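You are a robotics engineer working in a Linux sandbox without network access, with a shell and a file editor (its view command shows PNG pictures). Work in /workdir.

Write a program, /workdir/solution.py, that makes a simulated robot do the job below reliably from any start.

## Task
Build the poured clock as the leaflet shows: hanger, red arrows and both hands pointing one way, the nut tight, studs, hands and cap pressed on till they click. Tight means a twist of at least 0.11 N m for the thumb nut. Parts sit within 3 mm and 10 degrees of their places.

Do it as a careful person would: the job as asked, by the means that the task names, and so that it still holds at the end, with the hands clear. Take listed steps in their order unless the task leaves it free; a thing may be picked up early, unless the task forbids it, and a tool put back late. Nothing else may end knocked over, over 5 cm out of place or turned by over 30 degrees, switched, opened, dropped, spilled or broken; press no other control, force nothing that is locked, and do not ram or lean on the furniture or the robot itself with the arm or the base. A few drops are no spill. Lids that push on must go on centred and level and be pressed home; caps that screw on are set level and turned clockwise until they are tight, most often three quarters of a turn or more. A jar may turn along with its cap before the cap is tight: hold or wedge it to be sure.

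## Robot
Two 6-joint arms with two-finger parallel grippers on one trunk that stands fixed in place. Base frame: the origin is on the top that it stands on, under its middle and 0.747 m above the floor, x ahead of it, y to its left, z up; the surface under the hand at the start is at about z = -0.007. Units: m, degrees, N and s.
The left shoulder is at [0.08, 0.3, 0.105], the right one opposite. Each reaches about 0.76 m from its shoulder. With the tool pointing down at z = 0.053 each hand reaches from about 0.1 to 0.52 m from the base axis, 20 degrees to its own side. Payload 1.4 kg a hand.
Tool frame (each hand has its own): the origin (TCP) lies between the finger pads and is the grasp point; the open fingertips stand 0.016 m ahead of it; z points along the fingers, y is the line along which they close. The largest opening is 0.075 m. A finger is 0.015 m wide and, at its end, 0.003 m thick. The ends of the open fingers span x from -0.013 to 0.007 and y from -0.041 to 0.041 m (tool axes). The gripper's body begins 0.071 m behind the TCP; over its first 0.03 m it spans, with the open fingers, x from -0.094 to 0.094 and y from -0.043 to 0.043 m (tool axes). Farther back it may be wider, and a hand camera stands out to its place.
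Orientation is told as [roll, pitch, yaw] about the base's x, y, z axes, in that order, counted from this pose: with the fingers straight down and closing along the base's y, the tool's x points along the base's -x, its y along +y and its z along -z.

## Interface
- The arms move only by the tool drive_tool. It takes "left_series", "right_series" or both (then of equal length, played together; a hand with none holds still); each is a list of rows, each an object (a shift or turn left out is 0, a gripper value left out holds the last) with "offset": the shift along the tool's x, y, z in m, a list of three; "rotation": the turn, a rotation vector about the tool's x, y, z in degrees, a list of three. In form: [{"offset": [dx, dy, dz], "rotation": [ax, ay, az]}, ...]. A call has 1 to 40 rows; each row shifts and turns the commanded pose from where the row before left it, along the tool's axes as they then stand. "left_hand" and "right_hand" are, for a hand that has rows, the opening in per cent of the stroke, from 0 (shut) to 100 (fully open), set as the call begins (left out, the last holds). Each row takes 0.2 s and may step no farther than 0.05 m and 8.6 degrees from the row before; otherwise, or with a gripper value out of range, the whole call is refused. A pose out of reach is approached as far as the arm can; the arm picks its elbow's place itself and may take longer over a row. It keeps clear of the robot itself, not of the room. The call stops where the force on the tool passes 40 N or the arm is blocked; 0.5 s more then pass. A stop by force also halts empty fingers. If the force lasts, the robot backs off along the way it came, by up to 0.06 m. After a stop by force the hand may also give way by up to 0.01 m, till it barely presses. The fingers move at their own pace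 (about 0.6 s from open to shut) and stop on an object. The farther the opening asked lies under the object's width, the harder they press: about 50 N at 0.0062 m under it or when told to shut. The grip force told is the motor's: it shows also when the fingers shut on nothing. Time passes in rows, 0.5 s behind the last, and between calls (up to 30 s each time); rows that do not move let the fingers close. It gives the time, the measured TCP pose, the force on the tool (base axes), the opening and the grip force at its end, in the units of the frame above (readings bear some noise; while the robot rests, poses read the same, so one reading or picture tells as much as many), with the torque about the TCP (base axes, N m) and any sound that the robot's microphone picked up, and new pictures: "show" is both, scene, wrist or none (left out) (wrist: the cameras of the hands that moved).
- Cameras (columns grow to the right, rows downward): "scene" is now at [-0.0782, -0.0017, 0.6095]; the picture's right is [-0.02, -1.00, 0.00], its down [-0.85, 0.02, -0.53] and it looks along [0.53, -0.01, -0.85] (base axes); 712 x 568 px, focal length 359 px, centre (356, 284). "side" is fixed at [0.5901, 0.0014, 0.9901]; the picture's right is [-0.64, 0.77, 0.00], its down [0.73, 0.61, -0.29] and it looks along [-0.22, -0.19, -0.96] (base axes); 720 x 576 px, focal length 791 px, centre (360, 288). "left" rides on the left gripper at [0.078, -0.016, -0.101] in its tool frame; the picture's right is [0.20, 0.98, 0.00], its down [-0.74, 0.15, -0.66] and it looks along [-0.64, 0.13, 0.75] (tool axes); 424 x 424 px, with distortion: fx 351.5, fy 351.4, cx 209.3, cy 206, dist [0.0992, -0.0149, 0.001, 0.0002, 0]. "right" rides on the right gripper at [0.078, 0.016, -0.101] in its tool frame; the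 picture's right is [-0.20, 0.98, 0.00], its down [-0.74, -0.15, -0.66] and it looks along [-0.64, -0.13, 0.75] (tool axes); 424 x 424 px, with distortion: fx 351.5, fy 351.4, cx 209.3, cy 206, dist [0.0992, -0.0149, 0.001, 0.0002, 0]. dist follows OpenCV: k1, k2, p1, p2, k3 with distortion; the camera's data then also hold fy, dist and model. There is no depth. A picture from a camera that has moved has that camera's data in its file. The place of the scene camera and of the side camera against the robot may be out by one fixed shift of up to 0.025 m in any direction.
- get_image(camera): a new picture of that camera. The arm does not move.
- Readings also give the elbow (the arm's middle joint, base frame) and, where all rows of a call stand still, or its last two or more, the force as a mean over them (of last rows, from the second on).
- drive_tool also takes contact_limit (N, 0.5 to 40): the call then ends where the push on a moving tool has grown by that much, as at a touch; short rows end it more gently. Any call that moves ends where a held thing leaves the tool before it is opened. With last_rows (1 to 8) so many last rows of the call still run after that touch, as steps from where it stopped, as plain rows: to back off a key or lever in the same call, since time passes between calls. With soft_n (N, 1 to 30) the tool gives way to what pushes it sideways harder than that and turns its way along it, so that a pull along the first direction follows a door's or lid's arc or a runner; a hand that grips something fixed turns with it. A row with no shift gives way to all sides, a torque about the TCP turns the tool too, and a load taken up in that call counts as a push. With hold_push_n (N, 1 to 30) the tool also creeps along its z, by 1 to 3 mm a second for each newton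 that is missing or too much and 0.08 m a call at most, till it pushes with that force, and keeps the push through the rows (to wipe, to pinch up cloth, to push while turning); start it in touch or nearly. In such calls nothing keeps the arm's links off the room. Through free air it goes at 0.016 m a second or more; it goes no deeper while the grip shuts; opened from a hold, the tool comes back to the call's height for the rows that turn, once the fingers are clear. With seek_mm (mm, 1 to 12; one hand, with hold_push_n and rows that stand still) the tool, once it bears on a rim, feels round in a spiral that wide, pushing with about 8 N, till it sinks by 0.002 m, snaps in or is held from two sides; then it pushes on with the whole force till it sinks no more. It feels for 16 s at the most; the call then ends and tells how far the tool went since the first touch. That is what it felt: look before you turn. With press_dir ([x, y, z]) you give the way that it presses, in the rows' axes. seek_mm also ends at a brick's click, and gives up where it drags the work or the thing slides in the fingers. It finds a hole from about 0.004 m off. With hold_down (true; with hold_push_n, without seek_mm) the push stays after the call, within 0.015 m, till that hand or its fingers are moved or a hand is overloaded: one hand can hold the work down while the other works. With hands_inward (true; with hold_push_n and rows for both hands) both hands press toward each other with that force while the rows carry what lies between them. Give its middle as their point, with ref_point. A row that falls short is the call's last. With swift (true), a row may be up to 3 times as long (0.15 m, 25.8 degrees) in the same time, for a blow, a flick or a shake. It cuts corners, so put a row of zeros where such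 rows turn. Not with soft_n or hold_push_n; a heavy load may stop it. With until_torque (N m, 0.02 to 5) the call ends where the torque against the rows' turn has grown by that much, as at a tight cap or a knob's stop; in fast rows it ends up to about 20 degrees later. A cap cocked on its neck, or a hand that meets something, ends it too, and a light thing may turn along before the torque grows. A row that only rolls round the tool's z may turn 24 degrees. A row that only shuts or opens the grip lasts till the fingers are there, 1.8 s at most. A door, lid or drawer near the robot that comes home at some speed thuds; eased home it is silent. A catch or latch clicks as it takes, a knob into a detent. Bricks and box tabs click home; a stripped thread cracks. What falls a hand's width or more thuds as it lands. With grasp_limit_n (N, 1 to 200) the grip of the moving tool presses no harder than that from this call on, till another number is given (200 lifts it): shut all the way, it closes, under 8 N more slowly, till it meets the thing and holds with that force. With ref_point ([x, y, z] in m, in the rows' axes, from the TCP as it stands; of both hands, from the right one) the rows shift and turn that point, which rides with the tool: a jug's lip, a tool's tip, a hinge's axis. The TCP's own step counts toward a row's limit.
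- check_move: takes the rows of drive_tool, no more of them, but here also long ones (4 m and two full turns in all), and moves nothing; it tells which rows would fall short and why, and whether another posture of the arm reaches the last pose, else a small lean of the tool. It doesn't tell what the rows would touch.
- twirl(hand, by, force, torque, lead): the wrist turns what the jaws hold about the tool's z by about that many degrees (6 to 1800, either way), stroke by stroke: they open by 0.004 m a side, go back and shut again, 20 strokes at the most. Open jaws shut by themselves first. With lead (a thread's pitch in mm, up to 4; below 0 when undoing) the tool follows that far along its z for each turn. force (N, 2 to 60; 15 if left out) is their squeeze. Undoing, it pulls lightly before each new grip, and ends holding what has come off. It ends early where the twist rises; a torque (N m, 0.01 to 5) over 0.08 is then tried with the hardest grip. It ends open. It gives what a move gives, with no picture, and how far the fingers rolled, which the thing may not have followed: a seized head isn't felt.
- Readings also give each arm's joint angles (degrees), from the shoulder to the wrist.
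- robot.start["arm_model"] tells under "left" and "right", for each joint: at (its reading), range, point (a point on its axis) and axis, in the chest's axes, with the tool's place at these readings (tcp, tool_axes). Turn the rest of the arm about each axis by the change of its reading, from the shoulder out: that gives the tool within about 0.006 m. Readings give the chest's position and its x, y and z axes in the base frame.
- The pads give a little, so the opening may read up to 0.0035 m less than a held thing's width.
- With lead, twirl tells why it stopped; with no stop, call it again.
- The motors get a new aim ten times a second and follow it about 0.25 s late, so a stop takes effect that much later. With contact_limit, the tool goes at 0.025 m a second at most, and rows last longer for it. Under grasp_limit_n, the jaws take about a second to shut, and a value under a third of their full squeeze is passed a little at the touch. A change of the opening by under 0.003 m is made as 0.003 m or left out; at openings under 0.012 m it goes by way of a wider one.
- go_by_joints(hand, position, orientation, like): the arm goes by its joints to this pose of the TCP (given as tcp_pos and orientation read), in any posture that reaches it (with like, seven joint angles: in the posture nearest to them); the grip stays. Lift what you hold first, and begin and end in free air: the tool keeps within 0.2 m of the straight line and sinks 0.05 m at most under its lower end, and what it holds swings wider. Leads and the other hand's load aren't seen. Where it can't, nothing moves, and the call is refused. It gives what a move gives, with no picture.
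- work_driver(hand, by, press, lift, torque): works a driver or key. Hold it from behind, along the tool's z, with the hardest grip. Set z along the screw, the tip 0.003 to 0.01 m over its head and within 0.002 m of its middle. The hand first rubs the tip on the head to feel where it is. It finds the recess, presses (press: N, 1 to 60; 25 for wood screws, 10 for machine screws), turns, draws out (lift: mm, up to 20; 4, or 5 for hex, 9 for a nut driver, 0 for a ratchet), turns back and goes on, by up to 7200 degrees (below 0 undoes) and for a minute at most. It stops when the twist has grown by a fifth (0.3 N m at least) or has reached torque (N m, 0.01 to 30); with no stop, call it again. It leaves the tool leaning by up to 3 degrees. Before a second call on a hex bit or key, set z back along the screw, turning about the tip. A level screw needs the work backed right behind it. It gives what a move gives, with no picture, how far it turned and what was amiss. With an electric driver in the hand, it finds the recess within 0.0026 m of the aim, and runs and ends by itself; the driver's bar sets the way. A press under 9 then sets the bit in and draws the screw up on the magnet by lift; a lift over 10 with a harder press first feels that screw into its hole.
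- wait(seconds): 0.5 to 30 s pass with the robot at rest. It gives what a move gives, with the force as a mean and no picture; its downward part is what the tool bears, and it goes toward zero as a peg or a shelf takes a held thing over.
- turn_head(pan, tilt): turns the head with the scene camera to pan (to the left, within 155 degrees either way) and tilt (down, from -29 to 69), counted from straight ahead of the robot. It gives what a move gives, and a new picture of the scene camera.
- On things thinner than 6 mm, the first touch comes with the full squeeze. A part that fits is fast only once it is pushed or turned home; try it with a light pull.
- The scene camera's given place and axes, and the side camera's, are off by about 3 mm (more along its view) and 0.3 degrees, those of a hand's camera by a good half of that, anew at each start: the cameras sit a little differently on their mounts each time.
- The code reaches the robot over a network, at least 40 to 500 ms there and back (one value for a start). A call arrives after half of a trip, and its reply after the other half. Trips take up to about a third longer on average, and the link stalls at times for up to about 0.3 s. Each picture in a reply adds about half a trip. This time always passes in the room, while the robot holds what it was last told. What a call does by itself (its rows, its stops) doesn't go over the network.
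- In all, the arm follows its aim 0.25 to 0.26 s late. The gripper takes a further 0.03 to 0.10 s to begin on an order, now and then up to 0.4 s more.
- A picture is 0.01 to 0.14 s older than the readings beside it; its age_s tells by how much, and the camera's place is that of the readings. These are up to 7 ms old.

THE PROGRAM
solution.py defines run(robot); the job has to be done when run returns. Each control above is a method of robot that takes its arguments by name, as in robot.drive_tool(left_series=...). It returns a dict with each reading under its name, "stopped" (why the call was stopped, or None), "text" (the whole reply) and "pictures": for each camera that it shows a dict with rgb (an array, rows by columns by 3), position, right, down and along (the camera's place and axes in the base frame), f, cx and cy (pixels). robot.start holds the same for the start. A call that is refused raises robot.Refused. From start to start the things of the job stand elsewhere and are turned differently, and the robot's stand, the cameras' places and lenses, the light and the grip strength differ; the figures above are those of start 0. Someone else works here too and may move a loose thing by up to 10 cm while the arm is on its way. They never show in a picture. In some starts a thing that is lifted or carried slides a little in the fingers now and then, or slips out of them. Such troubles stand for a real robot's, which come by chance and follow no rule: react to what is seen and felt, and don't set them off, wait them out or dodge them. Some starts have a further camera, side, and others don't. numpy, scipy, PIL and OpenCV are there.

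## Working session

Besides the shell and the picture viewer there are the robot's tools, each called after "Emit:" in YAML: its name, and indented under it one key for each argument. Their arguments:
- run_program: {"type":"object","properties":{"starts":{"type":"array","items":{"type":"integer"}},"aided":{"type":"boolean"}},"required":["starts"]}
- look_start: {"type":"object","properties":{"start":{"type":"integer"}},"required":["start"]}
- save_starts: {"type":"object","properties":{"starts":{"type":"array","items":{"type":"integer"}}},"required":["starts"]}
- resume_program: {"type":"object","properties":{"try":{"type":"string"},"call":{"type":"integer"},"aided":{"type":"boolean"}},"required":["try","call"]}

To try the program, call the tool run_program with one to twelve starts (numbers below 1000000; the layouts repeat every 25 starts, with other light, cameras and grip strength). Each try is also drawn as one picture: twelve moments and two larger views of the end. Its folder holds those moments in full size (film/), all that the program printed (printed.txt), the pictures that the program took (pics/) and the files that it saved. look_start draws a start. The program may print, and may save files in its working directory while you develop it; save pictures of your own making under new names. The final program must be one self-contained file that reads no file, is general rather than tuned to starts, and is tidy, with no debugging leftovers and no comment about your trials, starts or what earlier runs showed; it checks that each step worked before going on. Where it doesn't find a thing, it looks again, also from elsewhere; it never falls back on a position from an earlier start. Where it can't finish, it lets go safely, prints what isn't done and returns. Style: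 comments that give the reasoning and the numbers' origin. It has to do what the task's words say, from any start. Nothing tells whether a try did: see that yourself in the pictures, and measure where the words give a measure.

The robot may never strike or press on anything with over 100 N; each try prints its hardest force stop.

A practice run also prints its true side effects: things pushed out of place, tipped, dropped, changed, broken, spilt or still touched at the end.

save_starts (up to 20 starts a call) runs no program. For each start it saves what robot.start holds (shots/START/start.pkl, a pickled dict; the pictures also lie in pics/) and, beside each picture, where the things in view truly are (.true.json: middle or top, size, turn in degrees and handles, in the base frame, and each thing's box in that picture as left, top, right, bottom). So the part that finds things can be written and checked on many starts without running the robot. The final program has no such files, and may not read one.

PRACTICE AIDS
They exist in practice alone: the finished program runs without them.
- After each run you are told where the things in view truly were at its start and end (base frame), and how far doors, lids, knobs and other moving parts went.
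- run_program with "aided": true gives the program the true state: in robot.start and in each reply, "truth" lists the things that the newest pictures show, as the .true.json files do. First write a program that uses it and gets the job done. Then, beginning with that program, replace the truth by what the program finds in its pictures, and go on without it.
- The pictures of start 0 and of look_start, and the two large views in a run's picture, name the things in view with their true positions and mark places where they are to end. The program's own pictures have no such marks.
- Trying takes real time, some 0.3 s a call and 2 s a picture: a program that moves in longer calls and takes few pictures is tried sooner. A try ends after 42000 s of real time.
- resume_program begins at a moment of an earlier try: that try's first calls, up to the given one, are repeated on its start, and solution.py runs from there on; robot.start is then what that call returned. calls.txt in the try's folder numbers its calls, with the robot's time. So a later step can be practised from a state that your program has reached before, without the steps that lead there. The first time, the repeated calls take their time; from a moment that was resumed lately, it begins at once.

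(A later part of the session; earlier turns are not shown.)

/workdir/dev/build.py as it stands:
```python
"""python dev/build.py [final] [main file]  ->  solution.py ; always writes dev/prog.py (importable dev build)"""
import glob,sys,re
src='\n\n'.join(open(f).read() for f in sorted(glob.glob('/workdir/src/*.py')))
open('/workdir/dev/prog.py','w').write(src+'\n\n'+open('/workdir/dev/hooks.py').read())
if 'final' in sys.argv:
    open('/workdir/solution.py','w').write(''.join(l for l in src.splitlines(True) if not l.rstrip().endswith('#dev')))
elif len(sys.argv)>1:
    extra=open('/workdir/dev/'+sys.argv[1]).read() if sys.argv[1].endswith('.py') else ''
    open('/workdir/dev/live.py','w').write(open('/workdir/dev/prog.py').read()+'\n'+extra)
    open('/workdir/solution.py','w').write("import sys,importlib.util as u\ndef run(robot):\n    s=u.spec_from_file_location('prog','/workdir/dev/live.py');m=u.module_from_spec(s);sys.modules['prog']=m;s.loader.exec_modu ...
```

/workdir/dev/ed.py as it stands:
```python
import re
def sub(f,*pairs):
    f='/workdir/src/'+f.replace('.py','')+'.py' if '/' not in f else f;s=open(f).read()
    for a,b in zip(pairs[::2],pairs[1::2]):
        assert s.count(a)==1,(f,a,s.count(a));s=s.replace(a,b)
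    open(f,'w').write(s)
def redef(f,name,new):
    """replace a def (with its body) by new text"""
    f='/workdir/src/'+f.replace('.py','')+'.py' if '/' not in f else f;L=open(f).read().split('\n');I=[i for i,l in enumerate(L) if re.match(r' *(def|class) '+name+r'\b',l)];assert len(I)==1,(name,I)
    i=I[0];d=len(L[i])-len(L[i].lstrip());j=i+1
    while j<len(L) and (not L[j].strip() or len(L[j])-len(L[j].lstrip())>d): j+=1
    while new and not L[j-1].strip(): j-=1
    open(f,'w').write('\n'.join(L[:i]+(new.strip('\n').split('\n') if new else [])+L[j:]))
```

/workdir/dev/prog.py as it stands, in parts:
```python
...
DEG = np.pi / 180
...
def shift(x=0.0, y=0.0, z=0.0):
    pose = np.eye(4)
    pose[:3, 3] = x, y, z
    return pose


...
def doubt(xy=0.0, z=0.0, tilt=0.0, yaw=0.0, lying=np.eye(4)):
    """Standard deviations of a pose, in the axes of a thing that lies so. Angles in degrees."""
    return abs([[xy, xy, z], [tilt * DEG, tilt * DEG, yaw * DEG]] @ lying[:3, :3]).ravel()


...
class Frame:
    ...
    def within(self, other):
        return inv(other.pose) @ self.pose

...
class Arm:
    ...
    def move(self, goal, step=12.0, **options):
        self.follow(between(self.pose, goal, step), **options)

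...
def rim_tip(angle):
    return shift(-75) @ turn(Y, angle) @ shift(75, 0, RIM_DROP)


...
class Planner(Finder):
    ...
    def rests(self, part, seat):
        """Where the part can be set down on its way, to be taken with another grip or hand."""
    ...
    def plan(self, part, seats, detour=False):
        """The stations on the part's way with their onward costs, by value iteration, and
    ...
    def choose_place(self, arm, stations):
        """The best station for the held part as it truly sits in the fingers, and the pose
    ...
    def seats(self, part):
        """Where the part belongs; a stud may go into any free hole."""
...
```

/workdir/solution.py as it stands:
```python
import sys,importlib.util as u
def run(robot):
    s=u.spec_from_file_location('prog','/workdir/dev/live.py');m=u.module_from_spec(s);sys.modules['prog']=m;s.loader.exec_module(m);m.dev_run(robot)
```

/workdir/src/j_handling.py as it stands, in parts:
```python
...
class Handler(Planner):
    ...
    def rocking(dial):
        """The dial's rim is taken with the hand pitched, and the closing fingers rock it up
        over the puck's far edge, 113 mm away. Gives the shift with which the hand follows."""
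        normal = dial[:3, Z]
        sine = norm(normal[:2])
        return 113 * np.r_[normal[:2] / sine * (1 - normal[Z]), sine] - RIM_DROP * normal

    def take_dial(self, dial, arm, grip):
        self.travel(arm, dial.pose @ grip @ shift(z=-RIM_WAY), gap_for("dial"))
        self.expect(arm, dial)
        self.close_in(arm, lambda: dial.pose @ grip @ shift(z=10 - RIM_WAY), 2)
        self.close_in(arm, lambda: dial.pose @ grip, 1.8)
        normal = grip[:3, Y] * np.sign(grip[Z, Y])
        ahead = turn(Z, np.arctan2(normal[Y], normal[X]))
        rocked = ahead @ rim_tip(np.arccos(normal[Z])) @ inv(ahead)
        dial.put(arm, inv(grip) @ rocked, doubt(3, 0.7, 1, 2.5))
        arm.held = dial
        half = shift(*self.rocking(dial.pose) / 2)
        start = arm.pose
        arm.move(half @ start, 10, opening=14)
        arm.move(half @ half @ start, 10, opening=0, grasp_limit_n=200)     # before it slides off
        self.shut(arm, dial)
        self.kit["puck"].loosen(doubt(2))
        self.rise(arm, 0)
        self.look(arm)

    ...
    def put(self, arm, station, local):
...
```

Emit:
resume_program:
  try: "107_start266"
  call: 159
  aided: true

```text
start 266: the program ran to its end; ended at 310 s after 70 calls; force stops 0; side effects: none; picture: runs/109_start266/film.png
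truly, at the start (base frame, m): clock holder middle [0.374, -0.182, 0.016], turned -39.0 degrees; clock movement middle [0.309, -0.321, 0.028], turned 53.0 degrees; steel hanger middle [0.645, -0.267, 0.018], turned -37.0 degrees; rubber washer middle [0.561, -0.378, 0.019], turned -127.0 degrees; poured dial middle [0.191, -0.06, 0.037], turned -95.0 degrees; steel washer middle [0.601, -0.408, 0.018], turned -127.0 degrees; thumb nut middle [0.641, -0.438, 0.021], turned -127.0 degrees; hour stud middle [0.371, -0.382, 0.006], turned -66.0 degrees; hour stud middle [0.248, -0.371, 0.006], turned -19.0 degrees; hour stud middle [0.405, -0.368, 0.006], turned -105.0 degrees; hour hand middle [0.708, -0.292, 0.02], turned 143.0 degrees; minute hand middle [0.739, -0.333, 0.02], turned 143.0 degrees; red cap middle [0.418, -0.331, 0.005], turned -157.0 degrees; parts board middle [0.661, -0.346, 0.012], turned -37.0 degrees; leaflet middle [0.545, 0.028, 0.132], turned -44.0 degrees
truly, at the end (base frame, m): clock holder middle [0.374, -0.182, 0.016], turned -39.0 degrees; clock movement middle [0.365, -0.192, 0.04], turned -39.0 degrees; steel hanger middle [0.379, -0.173, 0.029], turned -36.0 degrees; rubber washer middle [0.365, -0.192, 0.031], turned -88.0 degrees; poured dial middle [0.172, -0.086, 0.037], turned -96.0 degrees; steel washer middle [0.601, -0.408, 0.018], turned -127.0 degrees; thumb nut middle [0.641, -0.438, 0.021], turned -127.0 degrees; hour stud middle [0.371, -0.382, 0.006], turned -66.0 degrees; hour stud middle [0.248, -0.371, 0.006], turned -19.0 degrees; hour stud middle [0.405, -0.368, 0.006], turned -105.0 degrees; hour hand middle [0.708, -0.292, 0.02], turned 143.0 degrees; minute hand middle [0.739, -0.333, 0.02], turned 143.0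 degrees; red cap middle [0.418, -0.331, 0.005], turned -157.0 degrees; wooden puck middle [0.19, -0.063, 0.017], turned -135.0 degrees; leaflet middle [0.545, 0.028, 0.132], turned -44.0 degrees
before [(array([191., -60.,  37.]), 0)] op 32.1
share 0.3 [(array([188., -65.,  42.]), 10)] op 17.1
later [(array([188., -65.,  42.]), 10)] op 17.1
back [(array([188., -65.,  37.]), 0)] op 31.7
before [(array([188., -65.,  37.]), 0)] op 31.7
the left arm stopped: stopped in row 4 (left hand): the held thing left the tool; the commanded pose is now the measured one
share 0.4 [(array([184., -70.,  43.]), 14)] op 14.8
later [(array([184., -70.,  43.]), 14)] op 14.8
back [(array([184., -70.,  37.]), 0)] op 31.9
before [(array([184., -70.,  37.]), 0)] op 31.9
share 0.5 [(array([180., -76.,  42.]), 19)] op 13.9
later [(array([180., -76.,  42.]), 19)] op 13.9
back [(array([179., -77.,  37.]), 0)] op 32.5
before [(array([179., -77.,  37.]), 0)] op 32.5
the left arm stopped: stopped in row 4 (left hand): the held thing left the tool; the commanded pose is now the measured one
share 0.6 [(array([172., -86.,  39.]), 20)] op 10.1
later [(array([172., -86.,  39.]), 20)] op 10.1
back [(array([171., -87.,  37.]), 7)] op 31.5
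```

```bash
cd /workdir/dev; ./E <<'X'
from ed import *
sub('j_handling.py','''        arm.move(half @ start, 10, opening=14)
        arm.move(half @ half @ start, 10, opening=0, grasp_limit_n=200)     # before it slides off
''','''        with contextlib.suppress(Stopped):      # the robot may take the easing pinch for a loss
            arm.move(half @ start, 10, opening=14)
        arm.move(half @ half @ start, 7, opening=0, grasp_limit_n=200)      # before it slides off
''')
X
cat > t_dial.py <<'X'
def true_dial(job,tag):
    r=job.robot.get_image(camera='scene')
    o=[o for o in r['truth'] if 'dial' in o['name'] or 'puck' in o['name']]
    print(tag,[(np.array(k['centre'])*1e3,k.get('tilt')) for k in o],'op',round(job.arms[0].opening,1))
def main(robot,job):
    dial=job.kit['dial'];seats=job.seats(dial)
    global attitudes
    old=attitudes
    for tip in (7,7,6,6,4,2):
        attitudes=lambda name,taking:old(name,taking)[tip:tip+1]
        stations,cost,arm,grip=job.plan(dial,seats)
        if cost==np.inf: print('no',tip);continue
        job.take_dial(dial,arm,grip)
        true_dial(job,f'held {tip} depth {75-norm(inv(dial.within(arm))[:2,3]):.1f}')
        job.put(arm,*job.choose_place(arm,job.rests(dial,seats[0])))
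        true_dial(job,'back')
X
echo "107_start266 159" > resume.txt; python build.py t_dial.py
```

```text
(no output)
```

Emit:
resume_program:
  try: "107_start266"
  call: 159
  aided: true

```text
start 266: the program ran to its end; ended at 483 s after 237 calls; force stops 0; side effects: none; picture: runs/110_start266/film.png
truly, at the start (base frame, m): clock holder middle [0.374, -0.182, 0.016], turned -39.0 degrees; clock movement middle [0.309, -0.321, 0.028], turned 53.0 degrees; steel hanger middle [0.645, -0.267, 0.018], turned -37.0 degrees; rubber washer middle [0.561, -0.378, 0.019], turned -127.0 degrees; poured dial middle [0.191, -0.06, 0.037], turned -95.0 degrees; steel washer middle [0.601, -0.408, 0.018], turned -127.0 degrees; thumb nut middle [0.641, -0.438, 0.021], turned -127.0 degrees; hour stud middle [0.371, -0.382, 0.006], turned -66.0 degrees; hour stud middle [0.248, -0.371, 0.006], turned -19.0 degrees; hour stud middle [0.405, -0.368, 0.006], turned -105.0 degrees; hour hand middle [0.708, -0.292, 0.02], turned 143.0 degrees; minute hand middle [0.739, -0.333, 0.02], turned 143.0 degrees; red cap middle [0.418, -0.331, 0.005], turned -157.0 degrees; parts board middle [0.661, -0.346, 0.012], turned -37.0 degrees; leaflet middle [0.545, 0.028, 0.132], turned -44.0 degrees
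truly, at the end (base frame, m): clock holder middle [0.374, -0.182, 0.016], turned -39.0 degrees; clock movement middle [0.365, -0.192, 0.04], turned -39.0 degrees; steel hanger middle [0.379, -0.173, 0.029], turned -36.0 degrees; rubber washer middle [0.365, -0.192, 0.031], turned -88.0 degrees; poured dial middle [0.195, -0.061, 0.037], turned -67.0 degrees; steel washer middle [0.601, -0.408, 0.018], turned -127.0 degrees; thumb nut middle [0.641, -0.438, 0.021], turned -127.0 degrees; hour stud middle [0.563, -0.173, 0.006], turned 151.0 degrees; hour stud middle [0.371, -0.382, 0.006], turned -66.0 degrees; hour stud middle [0.248, -0.371, 0.006], turned -19.0 degrees; hour stud middle [0.405, -0.368, 0.006], turned -105.0 degrees; hour hand middle [0.708, -0.292, 0.02], turned 143.0 degrees; minute hand middle [0.739, -0.333, 0.02], turned 143.0 degrees; red cap middle [0.418, -0.331, 0.005], turned -157.0 degrees; wooden puck middle [0.193, -0.054, 0.017], turned -135.0 degrees; leaflet middle [0.545, 0.028, 0.132], turned -44.0 degrees
held 7 depth -5.0 [(array([182., -77.,  78.]), 34), (array([192., -59.,  17.]), 0)] op 4.4
back [(array([183., -69.,  37.]), 0), (array([192., -59.,  17.]), 0)] op 31.9
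held 7 depth 6.4 [(array([181., -77.,  84.]), 34), (array([193., -57.,  17.]), 0)] op 4.6
back [(array([189., -69.,  37.]), 0), (array([193., -57.,  17.]), 0)] op 31.9
held 6 depth 6.6 [(array([188., -74.,  79.]), 31), (array([193., -56.,  17.]), 0)] op 4.6
back [(array([193., -66.,  37.]), 0), (array([193., -56.,  17.]), 0)] op 31.7
held 6 depth 6.2 [(array([192., -74.,  80.]), 31), (array([193., -54.,  17.]), 0)] op 4.6
back [(array([192., -64.,  37.]), 0), (array([193., -54.,  17.]), 0)] op 31.9
held 4 depth 5.4 [(array([193., -70.,  79.]), 24), (array([193., -54.,  17.]), 0)] op 4.6
back [(array([193., -59.,  37.]), 0), (array([193., -54.,  17.]), 0)] op 31.7
held 2 depth 6.7 [(array([193., -63.,  76.]), 18), (array([193., -54.,  17.]), 0)] op 4.6
back [(array([195., -61.,  37.]), 0), (array([193., -54.,  17.]), 0)] op 31.5
```

```bash
cd /workdir; grep -A13 "^plan dial" runs/110_start266/log.txt | grep "left_hand': 18\|left_hand': 0\|plan" | cut -c1-190
```

```text
plan dial left lean 90 way 33 tip 0 cost 6.0 pick 3.3 1 stations
plan dial left lean 90 way 34 tip 0 cost 6.0 pick 3.3 1 stations
  c212 l 4r at [198.1 -20.3  74.6] lag [ 0.1 -1.   3.7] F [ 0.  0. -1.] op 14.1 {'left_hand': 18.666666666666668}  
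  c213 l 5r at [195.4 -24.   99.5] lag [-0.9 -2.5  5.7] F [-1.  1. -3.] op 4.6 {'grasp_limit_n': 200, 'left_hand': 0.0}  
  c214 l 3r at [195.8 -24.6  99.3] lag [-0.8 -0.9  3.4] F [ 0. -1. -1.] op 4.6 {'grasp_limit_n': 200, 'left_hand': 0.0}  
plan dial left lean 90 way 34 tip 0 cost 5.0 pick 2.8 1 stations
  c250 l 4r at [192.6 -13.4  71.8] lag [ 0.4 -1.1  3.3] F [ 1.  1. -1.] op 14.1 {'left_hand': 18.666666666666668}  
  c251 l 5r at [191.9 -16.7  94.1] lag [-0.8 -2.4  5.3] F [-0.  0. -1.] op 4.6 {'grasp_limit_n': 200, 'left_hand': 0.0}  
  c252 l 3r at [191.3 -16.3  93.2] lag [-0.1 -1.8  3.8] F [ 0.  1. -1.] op 4.6 {'grasp_limit_n': 200, 'left_hand': 0.0}  
plan dial left lean 90 way 33 tip 0 cost 5.0 pick 2.8 1 stations
  c288 l 4r at [195.9  -9.7  72.9] lag [ 0.3 -1.3  1.9] F [-1.  0. -0.] op 13.7 {'left_hand': 18.666666666666668}  
  c289 l 5r at [194.5 -14.4  94.1] lag [-0.1 -1.4  5. ] F [ 0.  1. -1.] op 4.6 {'grasp_limit_n': 200, 'left_hand': 0.0}  
  c290 l 3r at [194.6 -14.7  94. ] lag [-0.1 -0.1  2.6] F [ 1. -0.  0.] op 4.6 {'grasp_limit_n': 200, 'left_hand': 0.0}  
plan dial left lean 90 way 33 tip 0 cost 4.5 pick 2.3 1 stations
  c326 l 3r at [184.1  -1.4  70.2] lag [ 1.6 -1.8  2.3] F [ 1. -0. -0.] op 14.1 {'left_hand': 18.666666666666668}  
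  c327 l 4r at [185.1  -3.7  85.3] lag [ 0.2 -2.3  5.9] F [ 0. -1. -2.] op 4.6 {'grasp_limit_n': 200, 'left_hand': 0.0}  
  c328 l 3r at [185.6  -3.9  85.4] lag [-0.5 -1.   3.4] F [ 1.  0. -2.] op 4.6 {'grasp_limit_n': 200, 'left_hand': 0.0}  
plan dial left lean 90 way 33 tip 0 cost 4.4 pick 2.1 1 stations
  c367 l 3r at [188.    5.8  64.3] lag [ 0.9 -1.5  2.7] F [ 1. -0. -2.] op 13.7 {'left_hand': 18.666666666666668}  
  c368 l 3r at [187.2   4.9  74.5] lag [ 1.2 -1.6  5.3] F [ 0.  1. -2.] op 4.6 {'grasp_limit_n': 200, 'left_hand': 0.0}  
  c369 l 3r at [187.5   5.2  74.3] lag [ 0.4 -0.8  3.5] F [-0.  0. -1.] op 4.6 {'grasp_limit_n': 200, 'left_hand': 0.0}  
```

```bash
cd /workdir; sed -n 1,32p runs/110_start266/log.txt | cut -c1-210; grep -n "^17[0-9]\|^ *17[0-9]" runs/110_start266/calls.txt | cut -c1-120 | head
```

```text
  c161 r 9r at [ 259.4 -301.9  380. ] lag [-2.2  1.7  1.7] F [ 1.  1. -4.] op 36.9   
plan dial left lean 90 way 33 tip 0 cost 6.0 pick 3.3 1 stations
  c164 l 16r at [221.8  24.3  59.6] lag [-3.8 -1.4 -0.3] F [ 1. -0.  0.] op 32.1 {'left_hand': 42.666666666666664}  
   p74:  hold(184 0.92 0.9 m1.2) dial(165 0.92 1.0 m2.5) boar(110 0.95 0.6 m1.0) hang(25 0.80 0.3 m0.7) stud(19 0.89 0.8 m0.8) stud(16 0.88 0.6 m0.7) stud(17 0.82 0.8 m0.4)
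  c166 l 2r at [218.5  15.5  55.3] lag [-2.  -1.3  0.1] F [1. 1. 1.] op 32.1   
   p75:  hold(168 0.90 0.8 m0.9) dial(163 0.97 1.0 m1.8) boar(121 0.95 0.7 m0.5) hang(25 0.92 0.4 m0.4) stud(18 0.94 0.7 m0.4)
   miss [ 0.08 -0.6   2.28]
  c168 l 2r at [218.3  14.8  57.6] lag [ 0.1 -2.1  3.5] F [ 1.  0. -0.] op 32.1   
   p76:  dial(167 0.98 1.0 m0.9) hold(158 0.87 0.9 m0.7) boar(122 0.95 0.7 m0.5) hang(28 0.89 0.4 m0.3) stud(19 0.84 0.8 m0.7) stud(16 0.81 0.8 m0.3)
   miss [ 0.54 -0.05  0.4 ]
  c170 l 4r at [211.2  -7.1  42.6] lag [ 1.5 -2.7  0. ] F [-0.  0.  0.] op 32.1   
   p77:  dial(150 0.97 0.9 m1.4) hold(137 0.89 0.9 m0.9) boar(83 0.96 0.6 m0.4) hang(29 0.93 0.4 m0.3) stud(21 0.86 0.7 m0.6) stud(16 1.00 0.6 m0.4)
   miss [ 2.93 -1.03  0.53]
  c172 l 2r at [213.6  -9.2  44.2] lag [ 1.7 -1.9  0.7] F [-1.  1.  0.] op 32.1   
   p78:  dial(142 0.96 0.9 m0.9) hold(124 0.86 0.9 m1.3) boar(96 0.98 0.6 m0.5) hang(43 0.91 0.3 m0.4) stud(19 0.89 0.8 m1.0) stud(17 0.88 0.5 m0.1)
   miss [ 0.72  0.73 -0.88]
  c174 l 4r at [210.4 -17.5  76. ] lag [ 0.1 -1.6  3.9] F [ 0.  1. -1.] op 14.1 {'left_hand': 18.666666666666668}  
  c175 l 5r at [206.4 -22.3 100.5] lag [-0.5 -1.6  6.1] F [-1. -0. -2.] op 4.4 {'grasp_limit_n': 200, 'left_hand': 0.0}  
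  c176 l 3r at [206.7 -22.  100.4] lag [-0.6 -1.   3.7] F [-0. -1. -0.] op 4.4 {'grasp_limit_n': 200, 'left_hand': 0.0}  
  c179 l 5r at [207.3 -22.9 126.7] lag [ 0.6 -1.2  6.6] F [ 0. -0. -1.] op 4.4   
   p79:  boar(244 0.95 0.9 m0.7) hold(243 0.92 0.9 m0.3) dial(183 0.90 1.0 m4.0)
   p80:  hold(117 0.98 0.9 m1.3) dial(90 0.83 0.3 m0.9) puck(57 0.89 0.9 m0.8) stud(17 1.00 0.9 m0.8)
  c185 l 3r at [213.5 -11.8 126.4] lag [-1.7  1.3  3. ] F [-0. -0. -0.] op 4.4   
   p81:  hold(253 0.88 0.9 m0.1) boar(241 0.94 0.9 m0.2) dial(187 0.93 1.0 m2.2)
   p82:  hold(107 0.93 0.9 m0.4) dial(92 0.91 0.2 m0.2) puck(61 0.80 0.9 m1.0) puck(60 0.87 0.9 m0.4) stud(20 1.00 0.9 m1.1)
  c188 l 3r at [211.6 -10.1 109.3] lag [ 0.1 -0.8  2.7] F [-2.  1. -0.] op 4.4   
   p83:  hold(252 0.88 0.9 m0.1) boar(240 0.94 0.9 m0.2) dial(177 0.95 1.0 m0.3)
   p84:  hold(101 0.93 0.5 m0.6) dial(92 0.91 0.2 m0.3) puck(55 0.80 0.9 m1.2) puck!(54 0.57 0.9 m0.9) boar(21 0.81 0.7 m0.1) stud(18 1.00 0.9 m0.7)
   miss [ 0.91 -0.09  1.  ]
  c191 l 4r at [211.8 -11.2 104.7] lag [-0.5 -0.   0.2] F [-0.  1. -1.] op 4.4   
   p85:  hold(250 0.87 0.9 m0.1) boar(241 0.94 0.9 m0.2) dial(180 0.93 1.0 m0.6)
   p86:  dial(93 0.87 0.2 m0.3) hold(87 0.97 0.5 m0.4) puck(53 0.68 0.9 m1.3) puck!(52 0.60 0.9 m0.9) boar(21 0.81 0.5 m0.2) stud(18 1.00 0.7 m0.6)
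170:170 255.1 s drive_tool
171:171 255.3 s get_image
172:172 256.8 s drive_tool
173:173 257.0 s get_image
174:174 258.9 s drive_tool
175:175 260.6 s drive_tool
176:176 261.9 s drive_tool
177:177 262.1 s check_move
178:178 262.4 s check_move
179:179 264.1 s drive_tool
```

```bash
cd /workdir/dev; ./E <<'X'
from ed import *
sub('j_handling.py','''        rocked = ahead @ rim_tip(np.arccos(normal[Z])) @ inv(ahead)
        dial.put(arm, inv(grip) @ rocked, doubt(3, 0.7, 1, 2.5))
        arm.held = dial
        half = shift(*self.rocking(dial.pose) / 2)
        start = arm.pose
''','''        pitch = np.arccos(normal[Z])
        dial.put(arm, inv(grip) @ ahead @ rim_tip(pitch) @ inv(ahead), doubt(3, 0.7, 1, 2.5))
        arm.held = dial
        start, way = arm.pose, self.rocking(dial.pose)
        # It is lifted loosely by 12 degrees at most, as from about 20 on it slides off the puck.
''','''            arm.move(half @ start, 10, opening=14)
        arm.move(half @ half @ start, 7, opening=0, grasp_limit_n=200)      # before it slides off
''','''            arm.move(shift(*way * min(0.5, 12 * DEG / pitch)) @ start, 10, opening=14)
        arm.move(shift(*way) @ start, 7, opening=0, grasp_limit_n=200)
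''')
X
sed -i 's/for tip in (7,7,6,6,4,2)/for tip in (7,7,7,7,6,6,5,5)/' t_dial.py; python build.py t_dial.py; rm -rf ../runs/10[89]_*/{ov,pics} ../runs/110_*/{ov,pics}
```

```text
(no output)
```

Emit:
resume_program:
  try: "107_start266"
  call: 159
  aided: true

```text
start 266: the program ran to its end; ended at 575 s after 319 calls; force stops 0; side effects: none; picture: runs/111_start266/film.png
truly, at the start (base frame, m): clock holder middle [0.374, -0.182, 0.016], turned -39.0 degrees; clock movement middle [0.309, -0.321, 0.028], turned 53.0 degrees; steel hanger middle [0.645, -0.267, 0.018], turned -37.0 degrees; rubber washer middle [0.561, -0.378, 0.019], turned -127.0 degrees; poured dial middle [0.191, -0.06, 0.037], turned -95.0 degrees; steel washer middle [0.601, -0.408, 0.018], turned -127.0 degrees; thumb nut middle [0.641, -0.438, 0.021], turned -127.0 degrees; hour stud middle [0.371, -0.382, 0.006], turned -66.0 degrees; hour stud middle [0.248, -0.371, 0.006], turned -19.0 degrees; hour stud middle [0.405, -0.368, 0.006], turned -105.0 degrees; hour hand middle [0.708, -0.292, 0.02], turned 143.0 degrees; minute hand middle [0.739, -0.333, 0.02], turned 143.0 degrees; red cap middle [0.418, -0.331, 0.005], turned -157.0 degrees; parts board middle [0.661, -0.346, 0.012], turned -37.0 degrees; leaflet middle [0.545, 0.028, 0.132], turned -44.0 degrees
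truly, at the end (base frame, m): clock holder middle [0.374, -0.182, 0.016], turned -39.0 degrees; clock movement middle [0.365, -0.192, 0.04], turned -39.0 degrees; steel hanger middle [0.379, -0.173, 0.029], turned -36.0 degrees; rubber washer middle [0.365, -0.192, 0.031], turned -88.0 degrees; poured dial middle [0.195, -0.054, 0.037], turned -74.0 degrees; steel washer middle [0.601, -0.408, 0.018], turned -127.0 degrees; thumb nut middle [0.641, -0.438, 0.021], turned -127.0 degrees; hour stud middle [0.563, -0.173, 0.006], turned 151.0 degrees; hour stud middle [0.371, -0.382, 0.006], turned -66.0 degrees; hour stud middle [0.248, -0.371, 0.006], turned -19.0 degrees; hour stud middle [0.405, -0.368, 0.006], turned -105.0 degrees; hour hand middle [0.708, -0.292, 0.02], turned 143.0 degrees; minute hand middle [0.739, -0.333, 0.02], turned 143.0 degrees; red cap middle [0.418, -0.331, 0.005], turned -157.0 degrees; wooden puck middle [0.196, -0.045, 0.017], turned -136.0 degrees; leaflet middle [0.545, 0.028, 0.132], turned -44.0 degrees
held 7 depth 7.5 [(array([188., -68.,  84.]), 34), (array([193., -58.,  17.]), 0)] op 4.6
back [(array([184., -65.,  37.]), 0), (array([193., -58.,  17.]), 0)] op 31.7
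held 7 depth 7.3 [(array([182., -72.,  82.]), 34), (array([194., -55.,  17.]), 0)] op 4.6
back [(array([191., -65.,  37.]), 0), (array([194., -55.,  17.]), 0)] op 32.5
held 7 depth 8.3 [(array([192., -74.,  85.]), 34), (array([195., -52.,  17.]), 0)] op 4.6
back [(array([191., -62.,  37.]), 0), (array([195., -52.,  17.]), 0)] op 32.5
held 7 depth 8.2 [(array([192., -68.,  83.]), 34), (array([196., -50.,  17.]), 0)] op 4.6
back [(array([194., -64.,  37.]), 0)] op 74.7
held 6 depth 6.0 [(array([194., -72.,  82.]), 31), (array([196., -49.,  17.]), 0)] op 4.7
back [(array([195., -58.,  37.]), 0), (array([196., -49.,  17.]), 0)] op 31.7
held 6 depth 7.3 [(array([195., -65.,  82.]), 31), (array([196., -48.,  17.]), 0)] op 4.6
back [(array([195., -59.,  37.]), 0), (array([196., -48.,  17.]), 0)] op 31.7
held 5 depth 5.0 [(array([194., -63.,  80.]), 28), (array([196., -47.,  17.]), 0)] op 4.6
back [(array([194., -53.,  37.]), 0), (array([196., -47.,  17.]), 0)] op 31.9
held 5 depth 4.0 [(array([194., -61.,  80.]), 28), (array([196., -45.,  17.]), 0)] op 4.7
back [(array([195., -54.,  37.]), 0), (array([196., -45.,  17.]), 0)] op 31.7
```

```bash
cd /workdir/dev; rm -rf ../runs/107_*/{ov,ck} ../runs/111_*/{ov,pics,ck}; python build.py final && python lint.py; cp ../solution.py ../keep/final_v4.py; rm -rf ../keep/src_v4; cp -r ../src ../keep/src_v4; grep -n "def take_dial" -A24 ../solution.py; wc ../solution.py; find /workdir -type f | wc -l
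```

```text
unused globals ['_', 'run']
unused methods []
attrs never read []
unknown attrs ['copy']
2802 lines; >100: []
2332:    def take_dial(self, dial, arm, grip):
2333-        self.travel(arm, dial.pose @ grip @ shift(z=-RIM_WAY), gap_for("dial"))
2334-        self.expect(arm, dial)
2335-        self.close_in(arm, lambda: dial.pose @ grip @ shift(z=10 - RIM_WAY), 2)
2336-        self.close_in(arm, lambda: dial.pose @ grip, 1.8)
2337-        normal = grip[:3, Y] * np.sign(grip[Z, Y])
2338-        ahead = turn(Z, np.arctan2(normal[Y], normal[X]))
2339-        pitch = np.arccos(normal[Z])
2340-        dial.put(arm, inv(grip) @ ahead @ rim_tip(pitch) @ inv(ahead), doubt(3, 0.7, 1, 2.5))
2341-        arm.held = dial
2342-        start, way = arm.pose, self.rocking(dial.pose)
2343-        # It is lifted loosely by 12 degrees at most, as from about 20 on it slides off the puck.
2344-        with contextlib.suppress(Stopped):      # the robot may take the easing pinch for a loss
2345-            arm.move(shift(*way * min(0.5, 12 * DEG / pitch)) @ start, 10, opening=14)
2346-        arm.move(shift(*way) @ start, 7, opening=0, grasp_limit_n=200)
2347-        self.shut(arm, dial)
2348-        self.kit["puck"].loosen(doubt(2))
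2349-        self.rise(arm, 0)
2350-        self.look(arm)
2351-
2352-    def lower(self, arm, station, place):
2353-        """Feeds the held part down to place(). The holes have tenths of a millimetre to spare,
2354-        less than the arm can aim; so a part that catches is eased in, or lifted and set again."""
2355-        part, bias = arm.held, np.zeros(3)
2356-
  2801  18109 147768 ../solution.py
3962
```

```bash
cd /workdir; cmp solution.py keep/final_v4.py && echo same; ls runs | tail -3
```

```text
same
109_start266
110_start266
111_start266
```

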